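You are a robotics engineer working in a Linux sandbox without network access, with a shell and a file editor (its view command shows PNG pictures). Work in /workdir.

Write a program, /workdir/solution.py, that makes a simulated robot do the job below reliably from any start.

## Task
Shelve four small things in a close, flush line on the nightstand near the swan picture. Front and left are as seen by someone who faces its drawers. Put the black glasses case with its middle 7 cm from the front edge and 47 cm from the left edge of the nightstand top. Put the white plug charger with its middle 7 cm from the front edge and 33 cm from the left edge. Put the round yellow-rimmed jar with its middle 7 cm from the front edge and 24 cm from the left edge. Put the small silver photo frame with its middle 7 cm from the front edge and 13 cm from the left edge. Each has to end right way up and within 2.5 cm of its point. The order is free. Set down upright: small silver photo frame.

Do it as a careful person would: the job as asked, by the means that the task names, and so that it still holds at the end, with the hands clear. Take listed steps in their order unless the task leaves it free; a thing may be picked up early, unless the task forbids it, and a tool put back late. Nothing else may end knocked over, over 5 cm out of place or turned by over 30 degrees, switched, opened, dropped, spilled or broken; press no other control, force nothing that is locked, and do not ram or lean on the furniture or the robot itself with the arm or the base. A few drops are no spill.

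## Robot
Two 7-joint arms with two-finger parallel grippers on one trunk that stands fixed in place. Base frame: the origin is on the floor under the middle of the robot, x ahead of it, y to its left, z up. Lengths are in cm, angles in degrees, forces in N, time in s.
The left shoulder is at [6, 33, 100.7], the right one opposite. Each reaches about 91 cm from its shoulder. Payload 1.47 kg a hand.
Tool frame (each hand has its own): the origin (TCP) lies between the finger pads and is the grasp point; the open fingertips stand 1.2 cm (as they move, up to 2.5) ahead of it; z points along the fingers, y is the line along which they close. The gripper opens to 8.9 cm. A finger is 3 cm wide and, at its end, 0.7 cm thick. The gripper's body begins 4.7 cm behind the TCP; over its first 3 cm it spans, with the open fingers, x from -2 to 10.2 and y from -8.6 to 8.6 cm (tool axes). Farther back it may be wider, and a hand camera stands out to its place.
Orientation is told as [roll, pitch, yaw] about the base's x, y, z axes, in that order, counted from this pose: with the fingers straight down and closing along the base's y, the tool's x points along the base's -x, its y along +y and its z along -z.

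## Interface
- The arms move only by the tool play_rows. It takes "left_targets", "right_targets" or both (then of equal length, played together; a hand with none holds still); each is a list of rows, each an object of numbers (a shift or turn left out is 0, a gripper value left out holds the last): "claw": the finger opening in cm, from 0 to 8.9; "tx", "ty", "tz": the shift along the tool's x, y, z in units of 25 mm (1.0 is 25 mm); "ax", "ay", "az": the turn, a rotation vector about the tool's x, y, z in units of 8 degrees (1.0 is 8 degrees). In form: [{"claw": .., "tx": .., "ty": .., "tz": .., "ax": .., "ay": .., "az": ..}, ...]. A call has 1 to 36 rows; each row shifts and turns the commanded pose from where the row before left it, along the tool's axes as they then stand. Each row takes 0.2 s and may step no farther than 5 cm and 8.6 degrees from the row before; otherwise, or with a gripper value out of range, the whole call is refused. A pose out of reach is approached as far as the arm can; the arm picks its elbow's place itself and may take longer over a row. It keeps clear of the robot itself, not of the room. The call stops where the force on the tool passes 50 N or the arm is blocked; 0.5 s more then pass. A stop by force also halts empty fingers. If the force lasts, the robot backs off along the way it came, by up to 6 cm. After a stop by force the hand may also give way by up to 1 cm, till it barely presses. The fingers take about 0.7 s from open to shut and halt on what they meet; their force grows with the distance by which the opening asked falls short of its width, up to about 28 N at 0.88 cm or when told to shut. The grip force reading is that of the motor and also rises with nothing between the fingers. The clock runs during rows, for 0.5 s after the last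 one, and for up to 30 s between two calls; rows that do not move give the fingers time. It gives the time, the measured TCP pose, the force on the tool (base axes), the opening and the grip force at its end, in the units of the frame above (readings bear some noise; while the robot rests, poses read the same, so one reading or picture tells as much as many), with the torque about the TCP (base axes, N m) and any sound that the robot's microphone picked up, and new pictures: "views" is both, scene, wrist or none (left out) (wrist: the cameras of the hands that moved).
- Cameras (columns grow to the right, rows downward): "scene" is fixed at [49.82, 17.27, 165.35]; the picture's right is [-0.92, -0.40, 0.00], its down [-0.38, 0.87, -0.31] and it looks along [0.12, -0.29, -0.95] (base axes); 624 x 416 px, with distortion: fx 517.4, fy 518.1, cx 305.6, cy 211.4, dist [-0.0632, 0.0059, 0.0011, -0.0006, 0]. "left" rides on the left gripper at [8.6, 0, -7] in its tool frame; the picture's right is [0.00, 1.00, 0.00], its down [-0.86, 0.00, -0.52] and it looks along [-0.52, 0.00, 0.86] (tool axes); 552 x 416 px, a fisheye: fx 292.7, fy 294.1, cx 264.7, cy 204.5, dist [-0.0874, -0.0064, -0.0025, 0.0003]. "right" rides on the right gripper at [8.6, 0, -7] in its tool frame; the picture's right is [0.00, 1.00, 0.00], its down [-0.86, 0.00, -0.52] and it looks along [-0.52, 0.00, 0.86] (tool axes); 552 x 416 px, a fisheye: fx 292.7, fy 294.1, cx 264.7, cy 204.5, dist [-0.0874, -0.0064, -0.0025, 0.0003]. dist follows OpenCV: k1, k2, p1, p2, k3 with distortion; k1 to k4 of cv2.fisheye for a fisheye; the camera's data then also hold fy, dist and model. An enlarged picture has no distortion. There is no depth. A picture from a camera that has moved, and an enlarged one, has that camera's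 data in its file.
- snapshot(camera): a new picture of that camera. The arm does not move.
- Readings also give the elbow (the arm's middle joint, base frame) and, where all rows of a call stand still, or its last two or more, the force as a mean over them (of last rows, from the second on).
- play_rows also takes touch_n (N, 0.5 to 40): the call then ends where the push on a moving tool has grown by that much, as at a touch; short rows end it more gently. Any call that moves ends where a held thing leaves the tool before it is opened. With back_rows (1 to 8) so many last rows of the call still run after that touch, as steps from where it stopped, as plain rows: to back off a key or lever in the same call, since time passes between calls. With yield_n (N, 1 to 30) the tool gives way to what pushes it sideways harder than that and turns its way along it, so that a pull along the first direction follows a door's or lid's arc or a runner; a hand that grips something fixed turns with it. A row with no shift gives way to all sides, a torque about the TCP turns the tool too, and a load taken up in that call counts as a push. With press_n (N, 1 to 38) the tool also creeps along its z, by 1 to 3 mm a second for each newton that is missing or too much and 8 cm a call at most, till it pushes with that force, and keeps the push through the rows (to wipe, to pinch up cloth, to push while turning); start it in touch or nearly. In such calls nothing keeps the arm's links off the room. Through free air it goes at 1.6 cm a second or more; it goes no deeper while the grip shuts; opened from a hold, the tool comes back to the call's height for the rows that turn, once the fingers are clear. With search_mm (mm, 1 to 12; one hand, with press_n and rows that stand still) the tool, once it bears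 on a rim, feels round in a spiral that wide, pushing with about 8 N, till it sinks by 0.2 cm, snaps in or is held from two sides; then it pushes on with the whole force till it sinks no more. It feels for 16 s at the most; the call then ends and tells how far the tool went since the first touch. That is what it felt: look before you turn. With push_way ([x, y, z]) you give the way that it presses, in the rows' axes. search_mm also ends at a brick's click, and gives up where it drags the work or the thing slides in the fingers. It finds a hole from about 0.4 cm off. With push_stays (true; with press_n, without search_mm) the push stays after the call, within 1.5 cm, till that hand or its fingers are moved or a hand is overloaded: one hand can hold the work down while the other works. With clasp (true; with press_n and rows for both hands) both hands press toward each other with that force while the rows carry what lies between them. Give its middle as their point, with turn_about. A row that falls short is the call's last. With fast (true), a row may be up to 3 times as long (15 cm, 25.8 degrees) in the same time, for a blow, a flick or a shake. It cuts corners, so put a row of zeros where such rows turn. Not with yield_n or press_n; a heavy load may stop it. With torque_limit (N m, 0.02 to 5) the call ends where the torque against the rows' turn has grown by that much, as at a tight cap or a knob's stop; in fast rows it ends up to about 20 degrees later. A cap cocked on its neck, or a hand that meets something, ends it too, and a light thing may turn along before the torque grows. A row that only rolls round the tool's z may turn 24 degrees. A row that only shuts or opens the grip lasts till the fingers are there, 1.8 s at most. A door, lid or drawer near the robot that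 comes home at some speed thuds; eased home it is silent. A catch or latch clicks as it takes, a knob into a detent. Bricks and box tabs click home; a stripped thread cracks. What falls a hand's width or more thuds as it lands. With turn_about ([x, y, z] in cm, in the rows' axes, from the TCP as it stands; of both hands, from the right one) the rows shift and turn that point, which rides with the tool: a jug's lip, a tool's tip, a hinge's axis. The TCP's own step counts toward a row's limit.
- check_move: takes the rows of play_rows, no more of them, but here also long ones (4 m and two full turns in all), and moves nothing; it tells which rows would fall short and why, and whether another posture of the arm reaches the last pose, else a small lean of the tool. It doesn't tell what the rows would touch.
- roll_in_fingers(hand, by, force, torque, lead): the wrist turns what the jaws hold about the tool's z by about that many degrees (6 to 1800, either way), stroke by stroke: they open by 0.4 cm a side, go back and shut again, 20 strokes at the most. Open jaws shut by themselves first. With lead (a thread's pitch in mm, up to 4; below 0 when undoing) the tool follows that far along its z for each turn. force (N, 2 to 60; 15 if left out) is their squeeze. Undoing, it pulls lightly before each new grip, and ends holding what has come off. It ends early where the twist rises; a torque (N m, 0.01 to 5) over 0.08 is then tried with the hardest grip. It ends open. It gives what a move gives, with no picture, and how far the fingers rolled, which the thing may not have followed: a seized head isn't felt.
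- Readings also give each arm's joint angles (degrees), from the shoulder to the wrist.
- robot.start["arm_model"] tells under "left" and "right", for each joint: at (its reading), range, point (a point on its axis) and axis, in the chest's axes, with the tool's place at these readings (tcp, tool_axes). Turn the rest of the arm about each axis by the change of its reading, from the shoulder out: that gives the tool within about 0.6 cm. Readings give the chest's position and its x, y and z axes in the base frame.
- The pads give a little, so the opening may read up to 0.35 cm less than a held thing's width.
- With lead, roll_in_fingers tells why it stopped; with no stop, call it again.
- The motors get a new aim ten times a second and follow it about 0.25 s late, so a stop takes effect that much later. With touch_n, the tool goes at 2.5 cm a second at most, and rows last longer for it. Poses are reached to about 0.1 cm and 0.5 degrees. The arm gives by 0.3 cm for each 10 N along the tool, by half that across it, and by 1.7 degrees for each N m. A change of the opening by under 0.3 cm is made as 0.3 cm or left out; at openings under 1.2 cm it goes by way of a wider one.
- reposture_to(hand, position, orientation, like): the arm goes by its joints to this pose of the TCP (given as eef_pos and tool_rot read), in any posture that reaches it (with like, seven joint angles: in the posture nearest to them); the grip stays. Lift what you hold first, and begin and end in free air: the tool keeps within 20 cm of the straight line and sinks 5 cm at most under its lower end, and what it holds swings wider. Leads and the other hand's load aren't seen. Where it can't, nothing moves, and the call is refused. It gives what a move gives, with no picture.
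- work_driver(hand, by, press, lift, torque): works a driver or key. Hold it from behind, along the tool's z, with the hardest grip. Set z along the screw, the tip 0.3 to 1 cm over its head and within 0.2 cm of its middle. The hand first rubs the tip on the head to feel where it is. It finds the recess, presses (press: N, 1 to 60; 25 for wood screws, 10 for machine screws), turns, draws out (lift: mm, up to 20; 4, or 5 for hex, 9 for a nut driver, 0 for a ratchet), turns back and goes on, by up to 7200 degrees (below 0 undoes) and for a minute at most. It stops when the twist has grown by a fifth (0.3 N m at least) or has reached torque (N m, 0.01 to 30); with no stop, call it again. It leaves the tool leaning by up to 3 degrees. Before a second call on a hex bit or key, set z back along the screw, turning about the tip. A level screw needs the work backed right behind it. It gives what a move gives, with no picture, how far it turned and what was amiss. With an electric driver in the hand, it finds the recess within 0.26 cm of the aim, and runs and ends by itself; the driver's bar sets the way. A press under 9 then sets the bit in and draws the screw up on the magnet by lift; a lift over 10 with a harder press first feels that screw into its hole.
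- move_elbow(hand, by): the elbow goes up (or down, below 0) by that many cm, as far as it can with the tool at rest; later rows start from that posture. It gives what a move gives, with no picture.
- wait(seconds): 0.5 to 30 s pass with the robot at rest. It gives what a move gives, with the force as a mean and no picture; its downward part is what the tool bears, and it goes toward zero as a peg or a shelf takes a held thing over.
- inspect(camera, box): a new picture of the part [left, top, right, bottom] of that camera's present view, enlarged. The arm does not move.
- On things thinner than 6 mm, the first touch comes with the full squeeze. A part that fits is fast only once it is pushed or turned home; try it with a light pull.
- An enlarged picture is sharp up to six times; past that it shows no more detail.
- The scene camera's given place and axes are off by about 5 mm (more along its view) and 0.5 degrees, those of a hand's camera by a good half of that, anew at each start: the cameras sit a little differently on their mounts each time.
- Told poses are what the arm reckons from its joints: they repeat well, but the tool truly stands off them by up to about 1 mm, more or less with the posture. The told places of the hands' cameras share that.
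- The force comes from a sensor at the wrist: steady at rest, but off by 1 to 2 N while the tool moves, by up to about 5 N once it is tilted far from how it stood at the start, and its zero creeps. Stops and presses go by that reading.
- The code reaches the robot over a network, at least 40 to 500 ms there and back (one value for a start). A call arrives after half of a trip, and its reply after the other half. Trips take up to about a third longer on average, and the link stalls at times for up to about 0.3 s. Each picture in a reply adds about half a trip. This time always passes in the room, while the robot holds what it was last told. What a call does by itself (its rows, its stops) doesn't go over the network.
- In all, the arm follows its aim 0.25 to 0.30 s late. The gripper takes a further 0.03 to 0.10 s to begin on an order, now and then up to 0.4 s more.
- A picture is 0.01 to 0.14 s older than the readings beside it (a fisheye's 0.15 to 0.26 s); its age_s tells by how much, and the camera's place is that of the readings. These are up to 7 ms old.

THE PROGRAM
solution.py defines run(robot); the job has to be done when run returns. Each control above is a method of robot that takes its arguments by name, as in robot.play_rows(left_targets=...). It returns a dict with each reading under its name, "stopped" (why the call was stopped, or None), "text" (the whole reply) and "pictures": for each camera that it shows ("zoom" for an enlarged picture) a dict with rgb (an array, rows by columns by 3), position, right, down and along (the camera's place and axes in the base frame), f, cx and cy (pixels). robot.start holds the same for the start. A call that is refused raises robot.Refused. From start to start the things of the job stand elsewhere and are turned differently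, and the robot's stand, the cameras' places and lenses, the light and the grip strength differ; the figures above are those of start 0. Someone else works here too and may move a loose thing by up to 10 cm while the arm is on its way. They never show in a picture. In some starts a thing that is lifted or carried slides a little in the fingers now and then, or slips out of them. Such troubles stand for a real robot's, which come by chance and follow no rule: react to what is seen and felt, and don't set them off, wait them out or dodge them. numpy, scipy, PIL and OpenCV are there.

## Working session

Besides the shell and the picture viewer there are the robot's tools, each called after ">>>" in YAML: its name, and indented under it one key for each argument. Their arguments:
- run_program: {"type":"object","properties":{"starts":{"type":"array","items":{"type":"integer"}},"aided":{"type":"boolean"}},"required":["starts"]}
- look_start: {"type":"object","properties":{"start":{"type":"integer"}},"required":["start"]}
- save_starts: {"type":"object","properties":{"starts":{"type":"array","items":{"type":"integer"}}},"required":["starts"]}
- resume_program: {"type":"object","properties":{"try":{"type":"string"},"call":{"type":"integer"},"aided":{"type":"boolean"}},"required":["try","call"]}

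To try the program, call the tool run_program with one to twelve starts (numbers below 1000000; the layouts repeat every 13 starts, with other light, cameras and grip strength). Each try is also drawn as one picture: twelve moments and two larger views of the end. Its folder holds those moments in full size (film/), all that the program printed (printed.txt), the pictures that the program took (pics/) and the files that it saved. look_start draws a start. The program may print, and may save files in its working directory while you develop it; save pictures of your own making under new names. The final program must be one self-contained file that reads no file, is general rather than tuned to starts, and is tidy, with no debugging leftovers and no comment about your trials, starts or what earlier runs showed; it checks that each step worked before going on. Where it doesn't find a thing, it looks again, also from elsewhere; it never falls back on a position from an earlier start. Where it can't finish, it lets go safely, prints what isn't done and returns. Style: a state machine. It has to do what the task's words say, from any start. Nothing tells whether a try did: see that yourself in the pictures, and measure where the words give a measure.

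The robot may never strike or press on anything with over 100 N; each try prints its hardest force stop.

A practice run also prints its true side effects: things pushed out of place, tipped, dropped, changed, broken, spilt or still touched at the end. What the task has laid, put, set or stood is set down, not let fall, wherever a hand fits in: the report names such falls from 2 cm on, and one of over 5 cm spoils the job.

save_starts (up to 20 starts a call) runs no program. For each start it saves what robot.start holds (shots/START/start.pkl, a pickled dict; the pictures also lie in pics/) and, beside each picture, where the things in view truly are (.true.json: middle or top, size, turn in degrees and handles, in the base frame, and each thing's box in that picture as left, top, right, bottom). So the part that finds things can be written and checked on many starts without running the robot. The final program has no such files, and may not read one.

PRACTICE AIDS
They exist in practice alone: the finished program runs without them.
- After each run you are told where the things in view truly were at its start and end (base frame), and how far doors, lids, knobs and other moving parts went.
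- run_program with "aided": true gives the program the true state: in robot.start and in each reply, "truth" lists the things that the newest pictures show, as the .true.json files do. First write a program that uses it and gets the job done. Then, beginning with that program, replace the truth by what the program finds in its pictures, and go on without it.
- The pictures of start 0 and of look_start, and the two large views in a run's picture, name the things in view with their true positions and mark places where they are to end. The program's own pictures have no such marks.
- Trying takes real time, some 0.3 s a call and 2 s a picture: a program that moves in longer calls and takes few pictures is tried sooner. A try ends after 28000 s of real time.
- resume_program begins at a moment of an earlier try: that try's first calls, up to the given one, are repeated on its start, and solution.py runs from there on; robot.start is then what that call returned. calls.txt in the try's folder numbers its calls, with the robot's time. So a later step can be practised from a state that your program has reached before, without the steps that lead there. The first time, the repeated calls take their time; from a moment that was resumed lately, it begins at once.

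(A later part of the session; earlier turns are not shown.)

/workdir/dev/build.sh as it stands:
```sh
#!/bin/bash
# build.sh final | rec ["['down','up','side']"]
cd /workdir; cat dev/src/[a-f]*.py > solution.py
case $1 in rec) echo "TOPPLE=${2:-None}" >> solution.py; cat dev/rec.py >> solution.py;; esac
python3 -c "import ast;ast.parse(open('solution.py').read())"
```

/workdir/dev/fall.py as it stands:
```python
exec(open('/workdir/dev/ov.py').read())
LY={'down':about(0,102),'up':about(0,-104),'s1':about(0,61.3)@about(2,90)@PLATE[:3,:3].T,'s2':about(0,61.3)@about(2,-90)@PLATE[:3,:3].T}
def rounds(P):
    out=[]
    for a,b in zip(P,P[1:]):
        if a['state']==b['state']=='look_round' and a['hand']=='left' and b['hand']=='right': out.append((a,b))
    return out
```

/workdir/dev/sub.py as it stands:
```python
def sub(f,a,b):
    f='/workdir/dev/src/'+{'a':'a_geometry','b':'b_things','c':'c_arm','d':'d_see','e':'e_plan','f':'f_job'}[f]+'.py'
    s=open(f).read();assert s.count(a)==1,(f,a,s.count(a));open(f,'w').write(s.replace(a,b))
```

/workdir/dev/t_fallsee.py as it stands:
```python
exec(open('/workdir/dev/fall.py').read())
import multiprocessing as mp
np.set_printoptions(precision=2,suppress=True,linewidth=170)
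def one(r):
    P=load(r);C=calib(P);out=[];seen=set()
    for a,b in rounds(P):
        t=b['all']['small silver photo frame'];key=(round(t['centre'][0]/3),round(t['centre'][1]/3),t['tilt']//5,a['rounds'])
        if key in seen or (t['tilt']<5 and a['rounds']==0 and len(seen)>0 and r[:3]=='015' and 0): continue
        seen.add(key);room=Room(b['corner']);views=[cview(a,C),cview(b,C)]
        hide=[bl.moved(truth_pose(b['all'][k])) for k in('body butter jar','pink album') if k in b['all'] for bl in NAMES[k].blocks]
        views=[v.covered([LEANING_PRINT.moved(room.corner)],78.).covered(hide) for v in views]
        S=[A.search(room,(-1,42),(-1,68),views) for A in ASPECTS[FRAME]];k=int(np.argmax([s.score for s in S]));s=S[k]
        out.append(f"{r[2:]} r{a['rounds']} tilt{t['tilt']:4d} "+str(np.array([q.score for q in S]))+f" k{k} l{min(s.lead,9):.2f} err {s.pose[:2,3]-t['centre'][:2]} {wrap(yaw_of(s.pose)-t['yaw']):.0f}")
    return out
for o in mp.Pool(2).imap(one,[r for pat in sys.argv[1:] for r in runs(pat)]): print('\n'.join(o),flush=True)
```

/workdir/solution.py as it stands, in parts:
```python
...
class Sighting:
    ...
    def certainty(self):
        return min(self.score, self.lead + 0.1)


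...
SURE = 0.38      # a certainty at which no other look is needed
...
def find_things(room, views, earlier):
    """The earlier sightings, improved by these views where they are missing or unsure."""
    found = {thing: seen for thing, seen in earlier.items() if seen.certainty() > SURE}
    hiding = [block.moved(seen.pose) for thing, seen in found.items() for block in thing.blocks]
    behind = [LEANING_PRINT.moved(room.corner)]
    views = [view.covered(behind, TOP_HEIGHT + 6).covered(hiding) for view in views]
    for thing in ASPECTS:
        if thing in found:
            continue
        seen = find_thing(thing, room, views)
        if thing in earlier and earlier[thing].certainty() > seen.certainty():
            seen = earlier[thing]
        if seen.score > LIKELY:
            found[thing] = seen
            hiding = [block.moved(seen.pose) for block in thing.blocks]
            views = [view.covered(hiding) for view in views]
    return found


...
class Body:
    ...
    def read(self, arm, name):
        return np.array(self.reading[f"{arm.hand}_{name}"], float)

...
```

```bash
cd /workdir/dev; grep "SEE" ../runs/017_start67/log.txt | sed 's/.*| frame/frame/; s/| charger.*//; s/| pot.*//' ; grep -n "look_round pic" ../runs/017_start67/log.txt | head -20 | tr '\n' ' '; OMP_NUM_THREADS=1 python3 t_fallsee.py '017_start67*'; grep -B3 -A6 "carry went" ../runs/017_start67/log.txt | cut -c1-200
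```

```text
frame [29.3, 33.5] y-27 s0.45 l0.45 
frame [29.6, 27.1] y-61 s0.79 l0.32 
frame [29.6, 27.1] y-61 s0.76 l0.30 
frame [29.7, 27.1] y-61 s0.81 l0.36 
frame [29.6, 27.2] y-60 s0.63 l0.15 
frame [31.8, 25.8] y123 TILT s0.34
frame [29.9, 27.0] y-58 s0.65 l0.71
frame [29.7, 27.1] y-61 s0.82 l0.36 
frame [29.6, 27.1] y-60 s0.74 l0.31 
frame [6.7, 13.3] y-91 s1.09 l0.95 
8:      #7 look_round pic left  11:      #10 look_round pic right  22:      #16 look_round pic left  25:      #19 look_round pic right  46:      #36 look_round pic left  49:      #39 look_round pic right  69:      #54 look_round pic left  72:      #57 look_round pic right  92:      #72 look_round pic left  95:      #75 look_round pic right  100:      #78 look_round pic left  103:      #81 look_round pic right  108:      #84 look_round pic left  111:      #87 look_round pic right  133:      #105 look_round pic left  136:      #108 look_round pic right  156:      #124 look_round pic left  159:      #127 look_round pic right  181:      #145 look_round pic left  184:      #148 look_round pic right  7_start67 r0 tilt   0 [0.44 0.24 0.29 0.13 0.07 0.05] k0 l0.43 err [-0.16  0.15] 0
7_start67 r0 tilt   0 [0.8  0.26 0.26 0.35 0.04 0.02] k0 l0.34 err [-0.35 -0.04] -2
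7_start67 r1 tilt   0 [-0.03  0.34  0.25  0.08 -0.02 -0.17] k1 l9.00 err [1.83 1.27] -179
7_start67 r2 tilt   0 [ 0.72  0.16  0.17  0.15 -0.19 -0.21] k0 l0.71 err [-0.15  0.01] -1
7_start67 r0 tilt   0 [1.1  0.19 0.31 0.21 0.13 0.2 ] k0 l0.96 err [-0.12 -0.03] -1
      PRES [57.95, 18.33] [0.1, 0.1] plug charger 1.00
      #47 grasp play l 167.3 [57.95, 19.61, 75.28] [-0.2, -10.3, -90.5] F[-0.1, 0.0, 0.3] w3.6 g19.8 
      #48 transport play l 170.2 [59.69, 10.05, 77.65] [0.0, -9.7, -90.4] F[0.1, -0.1, 0.0] w2.41 g0.0 stopped in row 12 (left hand): the held thing left the tool; the commanded pose is now the measur
 170.2 s  the carry went wrong: stopped in row 12 (left hand): the held thing left the tool; the commanded pose is now the measured one
      #49 let_go play l 171.6 [59.69, 10.05, 77.65] [0.0, -9.8, -90.4] F[0.1, -0.1, 0.1] w2.41 g0.0 
      #50 back_out play l 174.1 [59.69, 11.44, 85.47] [0.0, -9.8, -90.4] F[0.1, -0.2, -0.1] w2.41 g0.1 
      #51 withdraw play l 177.7 [36.0, 27.98, 103.71] [0.1, 0.1, -179.9] F[0.2, -0.1, 0.1] w2.41 g0.1 
      #52 withdraw play l 179.2 [36.02, 27.97, 103.71] [0.1, 0.1, -179.8] F[0.1, -0.2, 0.1] w8.87 g0.1 
      #53 look_round play l 183.0 [66.2, 4.85, 107.04] [0.0, 13.8, 179.7] F[0.0, -0.1, 0.1] w8.87 g0.1 
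      #54 look_round pic left 
--
      PRES [59.15, 9.0] [0.0, 0.1] plug charger 1.00
      #65 grasp play r 216.9 [59.12, 9.96, 74.83] [0.1, 0.1, -87.0] F[-0.2, 0.0, -0.1] w3.6 g20.0 
      #66 transport play r 220.4 [61.61, -3.14, 77.58] [0.1, 0.2, -88.0] F[0.1, 0.2, -0.4] w2.41 g0.1 stopped in row 15 (right hand): the held thing left the tool; the commanded pose is now the measur
 220.4 s  the carry went wrong: stopped in row 15 (right hand): the held thing left the tool; the commanded pose is now the measured one
      #67 let_go play r 221.8 [61.61, -3.14, 77.57] [0.1, 0.1, -87.9] F[-0.2, 0.2, -0.1] w2.41 g0.1 
      #68 back_out play r 224.3 [61.53, -3.16, 85.54] [0.1, 0.1, -87.9] F[-0.1, 0.2, -0.1] w2.41 g0.1 
      #69 withdraw play r 228.2 [35.95, -27.95, 103.67] [-0.2, 0.0, -179.9] F[-0.1, 0.1, -0.3] w2.41 g0.1 
      #70 withdraw play r 229.6 [35.96, -27.94, 103.67] [-0.2, 0.0, -179.9] F[0.0, 0.2, -0.2] w8.87 g0.0 
      #71 look_round play l 233.3 [66.32, 4.92, 107.14] [0.0, 14.0, 179.9] F[-0.1, -0.3, -0.1] w8.87 g0.1 
      #72 look_round pic left 
```

```bash
cd /workdir/dev; cat > /tmp/e3.py <<'EOF'
exec(open('sub.py').read())
sub('d','''        if thing in earlier and earlier[thing].certainty() > seen.certainty():
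            seen = earlier[thing]
''','''        if thing in earlier and seen.certainty() <= SURE:
            seen = max(earlier[thing], seen, key=lambda either: either.score + either.certainty())
''')
EOF
python3 /tmp/e3.py; ./build.sh final; cd ..; awk 'length>100{print FILENAME": "FNR}' solution.py; python3 -m pyflakes solution.py 2>&1 | head; grep -n -i "start [0-9]\|trial\|debug\|TODO\|open(" solution.py; wc -l solution.py; cp solution.py dev/cand_018.py; python3 - <<'EOF'
import ast,re
s=open('/workdir/solution.py').read();t=ast.parse(s)
names=[n.name for n in ast.walk(t) if isinstance(n,(ast.FunctionDef,ast.ClassDef))]+[x.id for n in t.body if isinstance(n,ast.Assign) for tg in n.targets for x in ast.walk(tg) if isinstance(x,ast.Name)]
print([n for n in names if len(re.findall(r'\b'+n+r'\b',s))<2])
EOF
```

```text
python3.13: No module named pyflakes
1403 solution.py
[]
```

>>> run_program:
  starts: [130,131,132,133,134,135,136,137,138,139,140,141]

```text
start 130: the program ran to its end; ended at 254 s after 90 calls; force stops 0; side effects: none; picture: runs/018_start130/film.png
truly, at the start (base frame, cm): glasses case middle [64.1, -13.7, 74.0], turned 0.0 degrees; left nightstand top top [65.0, -15.0, 72.0], turned -90.0 degrees; plug charger middle [58.3, -0.6, 73.2], turned -90.0 degrees; body butter jar middle [80.0, 14.0, 74.5], turned -90.0 degrees; small silver photo frame middle [75.0, 0.3, 77.7], turned 137.0 degrees; left bedside lamp middle [82.5, -35.5, 92.4], turned -90.0 degrees; pink album middle [80.5, -35.5, 73.5], turned -90.0 degrees; left felt-lined drawer middle [73.3, -15.0, 64.1], slid to 0.0 (shut 0.0, open 27.0); lid middle [80.0, 14.0, 76.8], turned -90.0 degrees
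truly, at the end (base frame, cm): glasses case middle [62.9, -25.0, 74.0], turned 90.0 degrees; left nightstand top top [65.0, -15.0, 72.0], turned -90.0 degrees; plug charger middle [63.1, -10.9, 73.2], turned -90.0 degrees; body butter jar middle [63.1, -1.9, 74.5], turned -45.0 degrees; small silver photo frame middle [63.1, 9.1, 77.7], turned -105.0 degrees
truly, parts that move: left felt-lined drawer slides from 0 (shut) to 270 (open) mm: 0 at the start, 0 to 0 on the way, 0 at the end; left pull-out tray slides from 0 (shut) to 260 (open) mm: 0 at the start, 0 to 0 on the way, 0 at the end; upper left bedside drawer slides from 0 (shut) to 300 (open) mm: 0 at the start, 0 to 0 on the way, 0 at the end
  29.3 s  right hand takes the glasses case to its point
  84.3 s  right hand takes the plug charger to its point
 134.3 s  left hand takes the jar to its point
 186.0 s  left hand takes the photo frame to its point
 253.8 s  done: the glasses case is 0.5 cm from its point
 253.8 s  done: the plug charger is 0.1 cm from its point
 253.8 s  done: the jar is 0.1 cm from its point
 253.8 s  done: the photo frame is 0.0 cm from its point

start 131: the program ran to its end; ended at 279 s after 90 calls; force stops 0; side effects: none; picture: runs/018_start131/film.png
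truly, at the start (base frame, cm): glasses case middle [74.2, -21.3, 74.0], turned 0.0 degrees; left nightstand top top [65.0, -20.0, 72.0], turned -90.0 degrees; plug charger middle [78.9, -0.7, 73.2], turned -90.0 degrees; body butter jar middle [80.0, 9.0, 74.5], turned -90.0 degrees; small silver photo frame middle [75.9, -13.1, 77.7], turned -6.0 degrees; lid middle [80.0, 9.0, 76.8], turned -90.0 degrees
truly, at the end (base frame, cm): glasses case middle [63.2, -30.1, 74.0], turned -90.0 degrees; left nightstand top top [65.0, -20.0, 72.0], turned -90.0 degrees; plug charger middle [63.4, -16.0, 73.2], turned -90.0 degrees; body butter jar middle [63.2, -7.2, 74.5], turned -120.0 degrees; small silver photo frame middle [63.2, 3.9, 77.7], turned -30.0 degrees; lid middle [63.2, -7.2, 76.8], turned -120.0 degrees
truly, parts that move: left felt-lined drawer slides from 0 (shut) to 270 (open) mm: 0 at the start, 0 to 0 on the way, 0 at the end; left pull-out tray slides from 0 (shut) to 260 (open) mm: 0 at the start, 0 to 0 on the way, 0 at the end; upper left bedside drawer slides from 0 (shut) to 300 (open) mm: 0 at the start, 0 to 0 on the way, 0 at the end
  29.4 s  left hand takes the plug charger to its point
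 100.0 s  right hand takes the glasses case to its point
 169.8 s  left hand takes the jar to its point
 224.8 s  right hand takes the photo frame to its point
 279.1 s  done: the glasses case is 0.2 cm from its point
 279.1 s  done: the plug charger is 0.3 cm from its point
 279.1 s  done: the jar is 0.2 cm from its point
 279.1 s  done: the photo frame is 0.1 cm from its point

start 132: the program ran to its end; ended at 310 s after 90 calls; force stops 0; side effects: none; picture: runs/018_start132/film.png
truly, at the start (base frame, cm): glasses case middle [65.1, -7.9, 74.0], turned 0.0 degrees; left nightstand top top [65.0, -15.0, 72.0], turned -90.0 degrees; plug charger middle [58.0, 18.4, 73.2], turned -90.0 degrees; body butter jar middle [80.0, 14.0, 74.5], turned -90.0 degrees; small silver photo frame middle [85.4, -11.8, 77.7], turned -27.0 degrees; left bedside lamp middle [82.5, -35.5, 92.4], turned -90.0 degrees; pink album middle [80.5, -35.5, 73.5], turned -90.0 degrees; lid middle [80.0, 14.0, 76.8], turned -90.0 degrees; left felt-lined drawer middle [73.3, -15.0, 64.1], slid to 0.0 (shut 0.0, open 27.0)
truly, at the end (base frame, cm): glasses case middle [62.7, -25.2, 74.0], turned -91.0 degrees; left nightstand top top [65.0, -15.0, 72.0], turned -90.0 degrees; plug charger middle [62.8, -10.9, 73.2], turned -90.0 degrees; body butter jar middle [62.9, -2.2, 74.5], turned -135.0 degrees; small silver photo frame middle [63.2, 9.0, 77.7], turned 0.0 degrees
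truly, parts that move: left felt-lined drawer slides from 0 (shut) to 270 (open) mm: 0 at the start, 0 to 0 on the way, 0 at the end; left pull-out tray slides from 0 (shut) to 260 (open) mm: 0 at the start, 0 to 0 on the way, 0 at the end; upper left bedside drawer slides from 0 (shut) to 300 (open) mm: 0 at the start, 0 to 0 on the way, 0 at the end
  32.2 s  right hand takes the glasses case to its point
 114.0 s  left hand takes the plug charger to its point
 188.7 s  left hand takes the jar to its point
 245.7 s  right hand takes the photo frame to its point
 309.8 s  done: the glasses case is 0.2 cm from its point
 309.8 s  done: the plug charger is 0.1 cm from its point
 309.8 s  done: the jar is 0.3 cm from its point
 309.8 s  done: the photo frame is 0.3 cm from its point

start 133: the program ran to its end; ended at 258 s after 91 calls; force stops 0; side effects: none; picture: runs/018_start133/film.png
truly, at the start (base frame, cm): glasses case middle [57.0, -7.4, 74.0], turned 0.0 degrees; left nightstand top top [60.0, -10.0, 72.0], turned -90.0 degrees; plug charger middle [64.3, 20.6, 73.2], turned -90.0 degrees; body butter jar middle [75.0, 19.0, 74.5], turned -90.0 degrees; small silver photo frame middle [77.1, -1.0, 77.7], turned 94.0 degrees; lid middle [75.0, 19.0, 76.8], turned -90.0 degrees; left bedside lamp middle [77.5, -30.5, 92.4], turned -90.0 degrees
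truly, at the end (base frame, cm): glasses case middle [58.1, -20.0, 74.0], turned 93.0 degrees; left nightstand top top [60.0, -10.0, 72.0], turned -90.0 degrees; plug charger middle [58.0, -6.0, 73.2], turned -90.0 degrees; body butter jar middle [57.9, 2.9, 74.5], turned -91.0 degrees; small silver photo frame middle [58.0, 14.3, 77.7], turned -90.0 degrees; lid middle [57.9, 2.9, 76.8], turned -91.0 degrees
truly, parts that move: left felt-lined drawer slides from 0 (shut) to 270 (open) mm: 0 at the start, 0 to 0 on the way, 0 at the end; left pull-out tray slides from 0 (shut) to 260 (open) mm: 0 at the start, 0 to 0 on the way, 0 at the end; upper left bedside drawer slides from 0 (shut) to 300 (open) mm: 0 at the start, 0 to 0 on the way, 0 at the end
  29.9 s  right hand takes the glasses case to its point
  90.5 s  left hand takes the plug charger to its point
 147.0 s  left hand takes the jar to its point
 196.7 s  left hand takes the photo frame to its point
 257.9 s  done: the glasses case is 0.9 cm from its point
 257.9 s  done: the plug charger is 0.1 cm from its point
 257.9 s  done: the jar is 0.0 cm from its point
 257.9 s  done: the photo frame is 0.3 cm from its point

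start 134: the program ran to its end; ended at 271 s after 90 calls; force stops 0; side effects: none; picture: runs/018_start134/film.png
truly, at the start (base frame, cm): glasses case middle [56.9, -7.8, 74.0], turned 0.0 degrees; left nightstand top top [60.0, -20.0, 72.0], turned -90.0 degrees; plug charger middle [63.0, 14.6, 73.2], turned -90.0 degrees; body butter jar middle [75.0, 9.0, 74.5], turned -90.0 degrees; small silver photo frame middle [72.1, -10.5, 77.7], turned -166.0 degrees; left bedside lamp middle [77.5, -40.5, 92.4], turned -90.0 degrees; lid middle [75.0, 9.0, 76.8], turned -90.0 degrees; pink album middle [75.5, -40.5, 73.5], turned -90.0 degrees; small glass pot middle [85.0, -1.5, 75.7], turned -90.0 degrees; left tall rose print middle [93.8, -28.5, 120.6], turned -90.0 degrees
truly, at the end (base frame, cm): glasses case middle [57.8, -30.4, 74.0], turned -91.0 degrees; left nightstand top top [60.0, -20.0, 72.0], turned -90.0 degrees; plug charger middle [57.9, -15.9, 73.2], turned -90.0 degrees; body butter jar middle [57.9, -7.0, 74.5], turned -120.0 degrees; small silver photo frame middle [57.8, 4.1, 77.7], turned -90.0 degrees; lid middle [57.9, -7.0, 76.8], turned -120.0 degrees
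truly, parts that move: left felt-lined drawer slides from 0 (shut) to 270 (open) mm: 0 at the start, 0 to 0 on the way, 0 at the end; left pull-out tray slides from 0 (shut) to 260 (open) mm: 0 at the start, 0 to 0 on the way, 0 at the end; upper left bedside drawer slides from 0 (shut) to 300 (open) mm: 0 at the start, 0 to 0 on the way, 0 at the end
  29.7 s  right hand takes the glasses case to its point
 104.3 s  left hand takes the plug charger to its point
 168.3 s  left hand takes the jar to its point
 219.6 s  right hand takes the photo frame to its point
 271.2 s  done: the glasses case is 0.5 cm from its point
 271.2 s  done: the plug charger is 0.1 cm from its point
 271.2 s  done: the jar is 0.1 cm from its point
 271.2 s  done: the photo frame is 0.1 cm from its point

start 135: the program ran to its end; ended at 351 s after 123 calls; force stops 0; side effects: none; picture: runs/018_start135/film.png
truly, at the start (base frame, cm): glasses case middle [65.8, -14.9, 74.0], turned 0.0 degrees; left nightstand top top [60.0, -15.0, 72.0], turned -90.0 degrees; plug charger middle [57.1, 9.4, 73.2], turned -90.0 degrees; body butter jar middle [75.0, 14.0, 74.5], turned -90.0 degrees; small silver photo frame middle [74.0, -5.7, 77.7], turned -76.0 degrees; lid middle [75.0, 14.0, 76.8], turned -90.0 degrees; left bedside lamp middle [77.5, -35.5, 92.4], turned -90.0 degrees; pink album middle [75.5, -35.5, 73.5], turned -90.0 degrees; left felt-lined drawer middle [68.3, -15.0, 64.1], slid to 0.0 (shut 0.0, open 27.0); small glass pot middle [85.0, 3.5, 75.7], turned -90.0 degrees
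truly, at the end (base frame, cm): glasses case middle [58.2, -25.0, 74.0], turned -90.0 degrees; left nightstand top top [60.0, -15.0, 72.0], turned -90.0 degrees; plug charger middle [58.1, -10.9, 73.2], turned -90.0 degrees; body butter jar middle [58.2, -2.1, 74.5], turned -90.0 degrees; small silver photo frame middle [58.0, 8.5, 77.7], turned -90.0 degrees; lid middle [58.2, -2.1, 76.8], turned -90.0 degrees
truly, parts that move: left felt-lined drawer slides from 0 (shut) to 270 (open) mm: 0 at the start, 0 to 0 on the way, 0 at the end; left pull-out tray slides from 0 (shut) to 260 (open) mm: 0 at the start, 0 to 0 on the way, 0 at the end; upper left bedside drawer slides from 0 (shut) to 300 (open) mm: 0 at the start, 0 to 0 on the way, 0 at the end
  31.8 s  right hand takes the glasses case to its point
  94.9 s  left hand takes the plug charger to its point
 114.5 s  the plug charger does not show where it was
 137.1 s  left hand takes the plug charger to its point
 168.8 s  the carry went wrong: stopped in row 23 (left hand): the held thing left the tool; the commanded pose is now the measured one
 193.2 s  right hand takes the plug charger to its point
 246.7 s  left hand takes the jar to its point
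 298.1 s  left hand takes the photo frame to its point
 351.0 s  done: the glasses case is 0.1 cm from its point
 351.0 s  done: the plug charger is 0.2 cm from its point
 351.0 s  done: the jar is 0.1 cm from its point
 351.0 s  done: the photo frame is 0.5 cm from its point

start 136: the program ran to its end; ended at 315 s after 99 calls; force stops 0; side effects: none; picture: runs/018_start136/film.png
truly, at the start (base frame, cm): glasses case middle [69.3, -16.4, 74.0], turned 0.0 degrees; left nightstand top top [60.0, -15.0, 72.0], turned -90.0 degrees; plug charger middle [58.8, -0.2, 73.2], turned -90.0 degrees; body butter jar middle [75.0, 14.0, 74.5], turned -90.0 degrees; small silver photo frame middle [69.4, -5.8, 77.7], turned -77.0 degrees; lid middle [75.0, 14.0, 76.8], turned -90.0 degrees; left bedside lamp middle [77.5, -35.5, 92.4], turned -90.0 degrees
truly, at the end (base frame, cm): glasses case middle [57.7, -25.4, 74.0], turned -90.0 degrees; left nightstand top top [60.0, -15.0, 72.0], turned -90.0 degrees; plug charger middle [57.8, -11.0, 73.2], turned -90.0 degrees; body butter jar middle [57.9, -2.1, 74.5], turned -90.0 degrees; small silver photo frame middle [57.8, 9.0, 77.7], turned -90.0 degrees; lid middle [57.9, -2.1, 76.8], turned -90.0 degrees
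truly, parts that move: left felt-lined drawer slides from 0 (shut) to 270 (open) mm: 0 at the start, 0 to 0 on the way, 0 at the end; left pull-out tray slides from 0 (shut) to 260 (open) mm: 0 at the start, 0 to 0 on the way, 0 at the end; upper left bedside drawer slides from 0 (shut) to 300 (open) mm: 0 at the start, 0 to 0 on the way, 0 at the end
  30.3 s  right hand takes the plug charger to its point
  94.8 s  left hand takes the jar to its point
 154.6 s  left hand takes the glasses case to its point
 227.0 s  left hand takes the photo frame to its point
 235.5 s  the photo frame does not show where it was
 255.1 s  left hand takes the photo frame to its point
 314.7 s  done: the glasses case is 0.3 cm from its point
 314.7 s  done: the plug charger is 0.0 cm from its point
 314.7 s  done: the jar is 0.1 cm from its point
 314.7 s  done: the photo frame is 0.2 cm from its point

start 137: the program ran to its end; ended at 211 s after 70 calls; force stops 0; side effects: none; picture: runs/018_start137/film.png
truly, at the start (base frame, cm): glasses case middle [76.2, -20.1, 74.0], turned 0.0 degrees; left nightstand top top [60.0, -20.0, 72.0], turned -90.0 degrees; plug charger middle [58.0, 11.0, 73.2], turned -90.0 degrees; body butter jar middle [75.0, 9.0, 74.5], turned -90.0 degrees; small silver photo frame middle [71.6, -5.4, 77.7], turned -178.0 degrees; lid middle [75.0, 9.0, 76.8], turned -90.0 degrees
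truly, at the end (base frame, cm): glasses case middle [76.2, -20.1, 74.0], turned 0.0 degrees; left nightstand top top [60.0, -20.0, 72.0], turned -90.0 degrees; plug charger middle [58.0, -16.0, 73.2], turned -89.0 degrees; body butter jar middle [58.1, -7.3, 74.5], turned -104.0 degrees; small silver photo frame middle [57.8, 3.7, 77.7], turned -89.0 degrees; lid middle [58.1, -7.3, 76.8], turned -104.0 degrees
truly, parts that move: left felt-lined drawer slides from 0 (shut) to 270 (open) mm: 0 at the start, 0 to 0 on the way, 0 at the end; left pull-out tray slides from 0 (shut) to 260 (open) mm: 0 at the start, 0 to 0 on the way, 0 at the end; upper left bedside drawer slides from 0 (shut) to 300 (open) mm: 0 at the start, 0 to 0 on the way, 0 at the end
  28.4 s  right hand takes the plug charger to its point
 105.9 s  left hand takes the jar to its point
 158.2 s  right hand takes the photo frame to its point
 210.6 s  no free way is left
 210.6 s  NOT DONE: the glasses case is 20.8 cm from its point
 210.6 s  done: the plug charger is 0.3 cm from its point
 210.6 s  done: the jar is 0.2 cm from its point
 210.6 s  done: the photo frame is 0.2 cm from its point

start 138: the program ran to its end; ended at 258 s after 90 calls; force stops 0; side effects: none; picture: runs/018_start138/film.png
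truly, at the start (base frame, cm): glasses case middle [64.1, -15.6, 74.0], turned 0.0 degrees; left nightstand top top [60.0, -15.0, 72.0], turned -90.0 degrees; plug charger middle [58.0, -3.0, 73.2], turned -90.0 degrees; body butter jar middle [75.0, 14.0, 74.5], turned -90.0 degrees; small silver photo frame middle [74.6, -7.0, 77.7], turned -13.0 degrees; lid middle [75.0, 14.0, 76.8], turned -90.0 degrees; left bedside lamp middle [77.5, -35.5, 92.4], turned -90.0 degrees
truly, at the end (base frame, cm): glasses case middle [58.0, -25.2, 74.0], turned -90.0 degrees; left nightstand top top [60.0, -15.0, 72.0], turned -90.0 degrees; plug charger middle [58.0, -11.1, 73.2], turned -90.0 degrees; body butter jar middle [58.0, -2.0, 74.5], turned -90.0 degrees; small silver photo frame middle [58.0, 8.9, 77.7], turned -90.0 degrees; lid middle [58.0, -2.0, 76.8], turned -90.0 degrees
truly, parts that move: left felt-lined drawer slides from 0 (shut) to 270 (open) mm: 0 at the start, 0 to 0 on the way, 0 at the end; left pull-out tray slides from 0 (shut) to 260 (open) mm: 0 at the start, 0 to 0 on the way, 0 at the end; upper left bedside drawer slides from 0 (shut) to 300 (open) mm: 0 at the start, 0 to 0 on the way, 0 at the end
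  30.1 s  right hand takes the glasses case to its point
  91.6 s  left hand takes the plug charger to its point
 146.2 s  left hand takes the jar to its point
 198.1 s  left hand takes the photo frame to its point
 258.1 s  done: the glasses case is 0.1 cm from its point
 258.1 s  done: the plug charger is 0.1 cm from its point
 258.1 s  done: the jar is 0.0 cm from its point
 258.1 s  done: the photo frame is 0.2 cm from its point

start 139: the program ran to its end; ended at 326 s after 103 calls; force stops 0; side effects: none; picture: runs/018_start139/film.png
truly, at the start (base frame, cm): glasses case middle [62.8, -12.2, 74.0], turned 0.0 degrees; left nightstand top top [65.0, -15.0, 72.0], turned -90.0 degrees; plug charger middle [58.6, 9.6, 73.2], turned -90.0 degrees; body butter jar middle [80.0, 14.0, 74.5], turned -90.0 degrees; small silver photo frame middle [77.6, -4.3, 77.7], turned -89.0 degrees; left bedside lamp middle [82.5, -35.5, 92.4], turned -90.0 degrees
truly, at the end (base frame, cm): glasses case middle [63.0, -25.2, 74.0], turned 91.0 degrees; left nightstand top top [65.0, -15.0, 72.0], turned -90.0 degrees; plug charger middle [63.0, -11.1, 73.2], turned -89.0 degrees; body butter jar middle [63.1, -2.6, 74.5], turned -135.0 degrees; small silver photo frame middle [62.9, 9.0, 77.7], turned -90.0 degrees
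truly, parts that move: left felt-lined drawer slides from 0 (shut) to 270 (open) mm: 0 at the start, 0 to 0 on the way, 0 at the end; left pull-out tray slides from 0 (shut) to 260 (open) mm: 0 at the start, 0 to 0 on the way, 0 at the end; upper left bedside drawer slides from 0 (shut) to 300 (open) mm: 0 at the start, 0 to 0 on the way, 0 at the end
  31.1 s  right hand takes the glasses case to its point
  61.3 s  the glasses case does not show where it was
  83.4 s  right hand takes the glasses case to its point
 151.1 s  right hand takes the plug charger to its point
 213.9 s  left hand takes the jar to its point
 269.1 s  right hand takes the photo frame to its point
 325.6 s  done: the glasses case is 0.1 cm from its point
 325.6 s  done: the plug charger is 0.2 cm from its point
 325.6 s  done: the jar is 0.3 cm from its point
 325.6 s  done: the photo frame is 0.2 cm from its point

start 140: the program ran to its end; ended at 272 s after 89 calls; force stops 0; side effects: none; picture: runs/018_start140/film.png
truly, at the start (base frame, cm): glasses case middle [59.9, -8.2, 74.0], turned 0.0 degrees; left nightstand top top [60.0, -20.0, 72.0], turned -90.0 degrees; plug charger middle [52.1, 5.5, 73.2], turned -90.0 degrees; body butter jar middle [75.0, 9.0, 74.5], turned -90.0 degrees; small silver photo frame middle [79.3, -19.0, 77.7], turned -27.0 degrees; lid middle [75.0, 9.0, 76.8], turned -90.0 degrees
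truly, at the end (base frame, cm): glasses case middle [58.2, -30.2, 74.0], turned -91.0 degrees; left nightstand top top [60.0, -20.0, 72.0], turned -90.0 degrees; plug charger middle [58.2, -16.2, 73.2], turned -90.0 degrees; body butter jar middle [58.1, -7.3, 74.5], turned -105.0 degrees; small silver photo frame middle [58.0, 3.9, 77.7], turned -30.0 degrees; lid middle [58.1, -7.3, 76.8], turned -105.0 degrees
truly, parts that move: left felt-lined drawer slides from 0 (shut) to 270 (open) mm: 0 at the start, 0 to 0 on the way, 0 at the end; left pull-out tray slides from 0 (shut) to 260 (open) mm: 0 at the start, 0 to 0 on the way, 0 at the end; upper left bedside drawer slides from 0 (shut) to 300 (open) mm: 0 at the start, 0 to 0 on the way, 0 at the end
  29.1 s  right hand takes the glasses case to its point
 104.5 s  right hand takes the plug charger to its point
 166.6 s  left hand takes the jar to its point
 216.2 s  right hand takes the photo frame to its point
 271.8 s  done: the glasses case is 0.2 cm from its point
 271.8 s  done: the plug charger is 0.1 cm from its point
 271.8 s  done: the jar is 0.1 cm from its point
 271.8 s  done: the photo frame is 0.2 cm from its point

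start 141: the program ran to its end; ended at 267 s after 93 calls; force stops 0; side effects: none; picture: runs/018_start141/film.png
truly, at the start (base frame, cm): glasses case middle [77.6, -15.5, 74.0], turned 0.0 degrees; left nightstand top top [60.0, -15.0, 72.0], turned -90.0 degrees; plug charger middle [55.2, 5.5, 73.2], turned -90.0 degrees; body butter jar middle [75.0, 14.0, 74.5], turned -90.0 degrees; small silver photo frame middle [72.4, 0.5, 77.7], turned 142.0 degrees; lid middle [75.0, 14.0, 76.8], turned -90.0 degrees; left bedside lamp middle [77.5, -35.5, 92.4], turned -90.0 degrees; pink album middle [75.5, -35.5, 73.5], turned -90.0 degrees; left felt-lined drawer middle [68.3, -15.0, 64.1], slid to 0.0 (shut 0.0, open 27.0); small glass pot middle [85.0, 3.5, 75.7], turned -90.0 degrees
truly, at the end (base frame, cm): glasses case middle [57.8, -25.2, 74.0], turned -95.0 degrees; left nightstand top top [60.0, -15.0, 72.0], turned -90.0 degrees; plug charger middle [58.0, -11.0, 73.2], turned -90.0 degrees; body butter jar middle [58.0, -2.0, 74.5], turned -90.0 degrees; small silver photo frame middle [58.0, 9.0, 77.7], turned -90.0 degrees; lid middle [58.0, -2.0, 76.8], turned -90.0 degrees
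truly, parts that move: left felt-lined drawer slides from 0 (shut) to 270 (open) mm: 0 at the start, 0 to 0 on the way, 0 at the end; left pull-out tray slides from 0 (shut) to 260 (open) mm: 0 at the start, 0 to 0 on the way, 0 at the end; upper left bedside drawer slides from 0 (shut) to 300 (open) mm: 0 at the start, 0 to 0 on the way, 0 at the end
  30.6 s  right hand takes the glasses case to its point
 103.4 s  left hand takes the plug charger to its point
 158.1 s  left hand takes the jar to its point
 209.7 s  right hand takes the photo frame to its point
 266.5 s  done: the glasses case is 0.2 cm from its point
 266.5 s  done: the plug charger is 0.1 cm from its point
 266.5 s  done: the jar is 0.1 cm from its point
 266.5 s  done: the photo frame is 0.1 cm from its point
```

```bash
cd /workdir/dev; ./build.sh rec; cat t_plan.py; grep "SEE\| s  " ../runs/017_start85/log.txt | head -8| cut -c1-260;  grep "SEE\| s  " ../runs/012_start111/log.txt | cut -c1-260
```

```text
import pickle,json,time,sys
for f in ('a_geometry','b_things','c_arm','e_plan'): exec(open(f'dev/src/{f}.py').read())
np.set_printoptions(precision=1,suppress=True,linewidth=170)
NAMES={'glasses case':CASE,'plug charger':CHARGER,'body butter jar':JAR,'small silver photo frame':FRAME}
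def load(n):
    s=pickle.load(open(f'shots/{n}/start.pkl','rb'));T={}
    for c in ('scene','left','right'):
        for t in json.load(open(f'shots/{n}/pics/000_{c}.true.json'))['things']: T.setdefault(t['name'],t)
    x,y,_=T['left nightstand top']['top'];room=Room(pose_of((x-9,y+37,72)))
    for k,th in NAMES.items(): room.poses[th]=th.resting(*T[k]['centre'][:2],about(2,T[k]['yaw']))
    room.poses[ALBUM]=ALBUM.resting(*room.spot(24.5,57.5)[:2],np.eye(3));room.poses[POT]=POT.resting(*room.spot(34,18.5)[:2],np.eye(3))
    return s,room
def desc(m): return f"{m.thing.name[:7]}/{m.arm.hand[0]} c{m.cost:.0f} o{m.opening} lean{lean_of(stance_pose(m.pick)):.0f} h{m.way[1][2]-m.pick[2]:.0f} y{yaw_of(m.target):.0f}"
def simulate(room,starts):
    left=list(JOB);out=[];t0=time.time()
    for k in range(4):
        for m in plan_order(left,room,starts): out.append(desc(m));room=after(room,m);left.remove(m.thing)
        if not left: break
        m=plan_parking(left,room,starts)
        if not m: break
        out.append('PARK '+desc(m));room=after(room,m)
        if m.thing not in left: left.append(m.thing)
    return ' | '.join(out)+(' STUCK '+str([t.name for t in left]) if left else '')+f' {time.time()-t0:.0f}s'
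if __name__=='__main__':
  for n in map(int,sys.argv[1:]):
    s,room=load(n);arms=[Arm(h,s) for h in HANDS];starts={a:(a.park_joints,a.park) for a in arms}
    print(n,simulate(room,starts),flush=True)
      SEE lamp [24.3, 57.4] y-0 s0.72 | jar [24.0, 8.2] y90 s0.86 | frame [20.4, 22.7] y-178 s1.04 l0.82 | charger [7.0, 6.2] y-91 s1.49 l1.89 | pot [34.0, 18.6] y90 s0.84 | case [25.2, 37.2] y1 s0.81
  28.9 s  TOPPLE down 178
      SEE lamp [24.3, 57.4] y-0 s0.73 | jar [24.0, 8.2] y90 s0.84 | frame [15.5, 13.8] y178 TILT s0.51 l0.00 | charger [7.0, 6.2] y-91 s1.47 l1.95 | pot [34.1, 18.6] y90 s0.83 | case [25.1, 37.2] y-0 s0.83
  79.7 s  looking again for the photo frame
      SEE lamp [24.3, 57.4] y-0 s0.73 | jar [24.0, 8.2] y90 s0.84 | charger [7.0, 6.2] y-91 s1.47 l1.95 | pot [34.1, 18.6] y90 s0.83 | case [25.1, 37.2] y-0 s0.83 | frame [15.4, 13.8] y178 TILT s0.70 l0.38
  99.7 s  right hand takes the glasses case to its point
      SEE lamp [24.3, 57.4] y-0 s0.70 | jar [24.0, 8.2] y90 s0.86 | frame [15.5, 14.4] y-2 TILT s0.50 l0.00 | charger [7.0, 6.2] y-90 s1.47 l1.95 | pot [34.1, 18.6] y90 s0.83 | case [6.8, 47.0] y84 s0.48
 184.4 s  looking again for the photo frame
      SEE lamp [24.4, 56.9] y-0 s0.72 | jar [23.8, 7.9] y90 s0.88 | frame [20.4, 22.4] y-177 s1.18 l0.78 | charger [6.9, 6.0] y-91 s1.63 l2.13 | pot [33.9, 18.3] y90 s0.82 | case [25.0, 36.9] y179 s0.83
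  29.0 s  right hand takes the plug charger to its point
  70.6 s  the plug charger does not show where it was
      SEE lamp [24.4, 56.8] y0 s0.73 | jar [24.0, 7.9] y90 s0.88 | frame [20.5, 22.4] y-178 s1.20 l0.85 | charger [11.2, 10.8] y-92 s1.70 l2.35 | pot [34.0, 18.3] y90 s0.84 | case [25.1, 36.9] y-1 s0.82
  92.7 s  right hand takes the plug charger to its point
      SEE lamp [24.4, 57.0] y-0 s0.76 | jar [23.9, 7.8] y90 s0.88 | frame [20.4, 22.4] y-178 s1.21 l0.88 | charger [7.1, 32.8] y-90 s1.52 l2.08 | pot [33.9, 18.3] y90 s0.83 | case [25.1, 36.9] y-0 s0.83
 168.7 s  left hand takes the jar to its point
      SEE lamp [24.4, 57.1] y0 s0.75 | jar [7.1, 23.9] y90 s0.81 | frame [20.4, 22.4] y-177 s1.22 l0.92 | charger [7.1, 32.8] y-89 s1.40 l1.58 | pot [33.9, 18.2] y90 s0.83 | case [25.0, 36.9] y-0 s0.86
 225.0 s  right hand takes the photo frame to its point
      SEE lamp [24.3, 56.7] y-0 s0.72 | jar [7.1, 24.0] y90 s0.80 | frame [6.9, 12.8] y-90 s1.19 l0.93 | charger [7.1, 32.8] y-90 s1.52 l1.91 | pot [33.9, 18.3] y90 s0.81 | case [25.0, 36.7] y1 s0.78
 277.9 s  right hand takes the glasses case to its point
      SEE lamp [24.4, 57.1] y-0 s0.72 | jar [7.1, 24.0] y90 s0.80 | frame [7.0, 12.9] y-90 s1.18 l0.97 | charger [7.1, 32.8] y-90 s1.62 l2.04 | pot [34.0, 18.3] y90 s0.82 | case [7.2, 46.3] y86 s0.67
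 333.5 s  done: the glasses case is 0.7 cm from its point
 333.5 s  done: the plug charger is 0.2 cm from its point
 333.5 s  done: the jar is 0.1 cm from its point
 333.5 s  done: the photo frame is 0.1 cm from its point
```

>>> run_program:
  starts: [137]
  aided: true

```text
start 137: the program ran to its end; ended at 264 s after 92 calls; force stops 0; side effects: none; picture: runs/019_start137/film.png
truly, at the start (base frame, cm): glasses case middle [76.2, -20.1, 74.0], turned 0.0 degrees; left nightstand top top [60.0, -20.0, 72.0], turned -90.0 degrees; plug charger middle [58.0, 11.0, 73.2], turned -90.0 degrees; body butter jar middle [75.0, 9.0, 74.5], turned -90.0 degrees; small silver photo frame middle [71.6, -5.4, 77.7], turned -178.0 degrees; lid middle [75.0, 9.0, 76.8], turned -90.0 degrees
truly, at the end (base frame, cm): glasses case middle [57.7, -30.6, 74.0], turned -96.0 degrees; left nightstand top top [60.0, -20.0, 72.0], turned -90.0 degrees; plug charger middle [58.1, -15.9, 73.2], turned -90.0 degrees; body butter jar middle [58.0, -7.2, 74.5], turned -105.0 degrees; small silver photo frame middle [57.7, 4.0, 77.7], turned -90.0 degrees; lid middle [58.0, -7.2, 76.8], turned -105.0 degrees
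truly, parts that move: left felt-lined drawer slides from 0 (shut) to 270 (open) mm: 0 at the start, 0 to 0 on the way, 0 at the end; left pull-out tray slides from 0 (shut) to 260 (open) mm: 0 at the start, 0 to 0 on the way, 0 at the end; upper left bedside drawer slides from 0 (shut) to 300 (open) mm: 0 at the start, 0 to 0 on the way, 0 at the end
```

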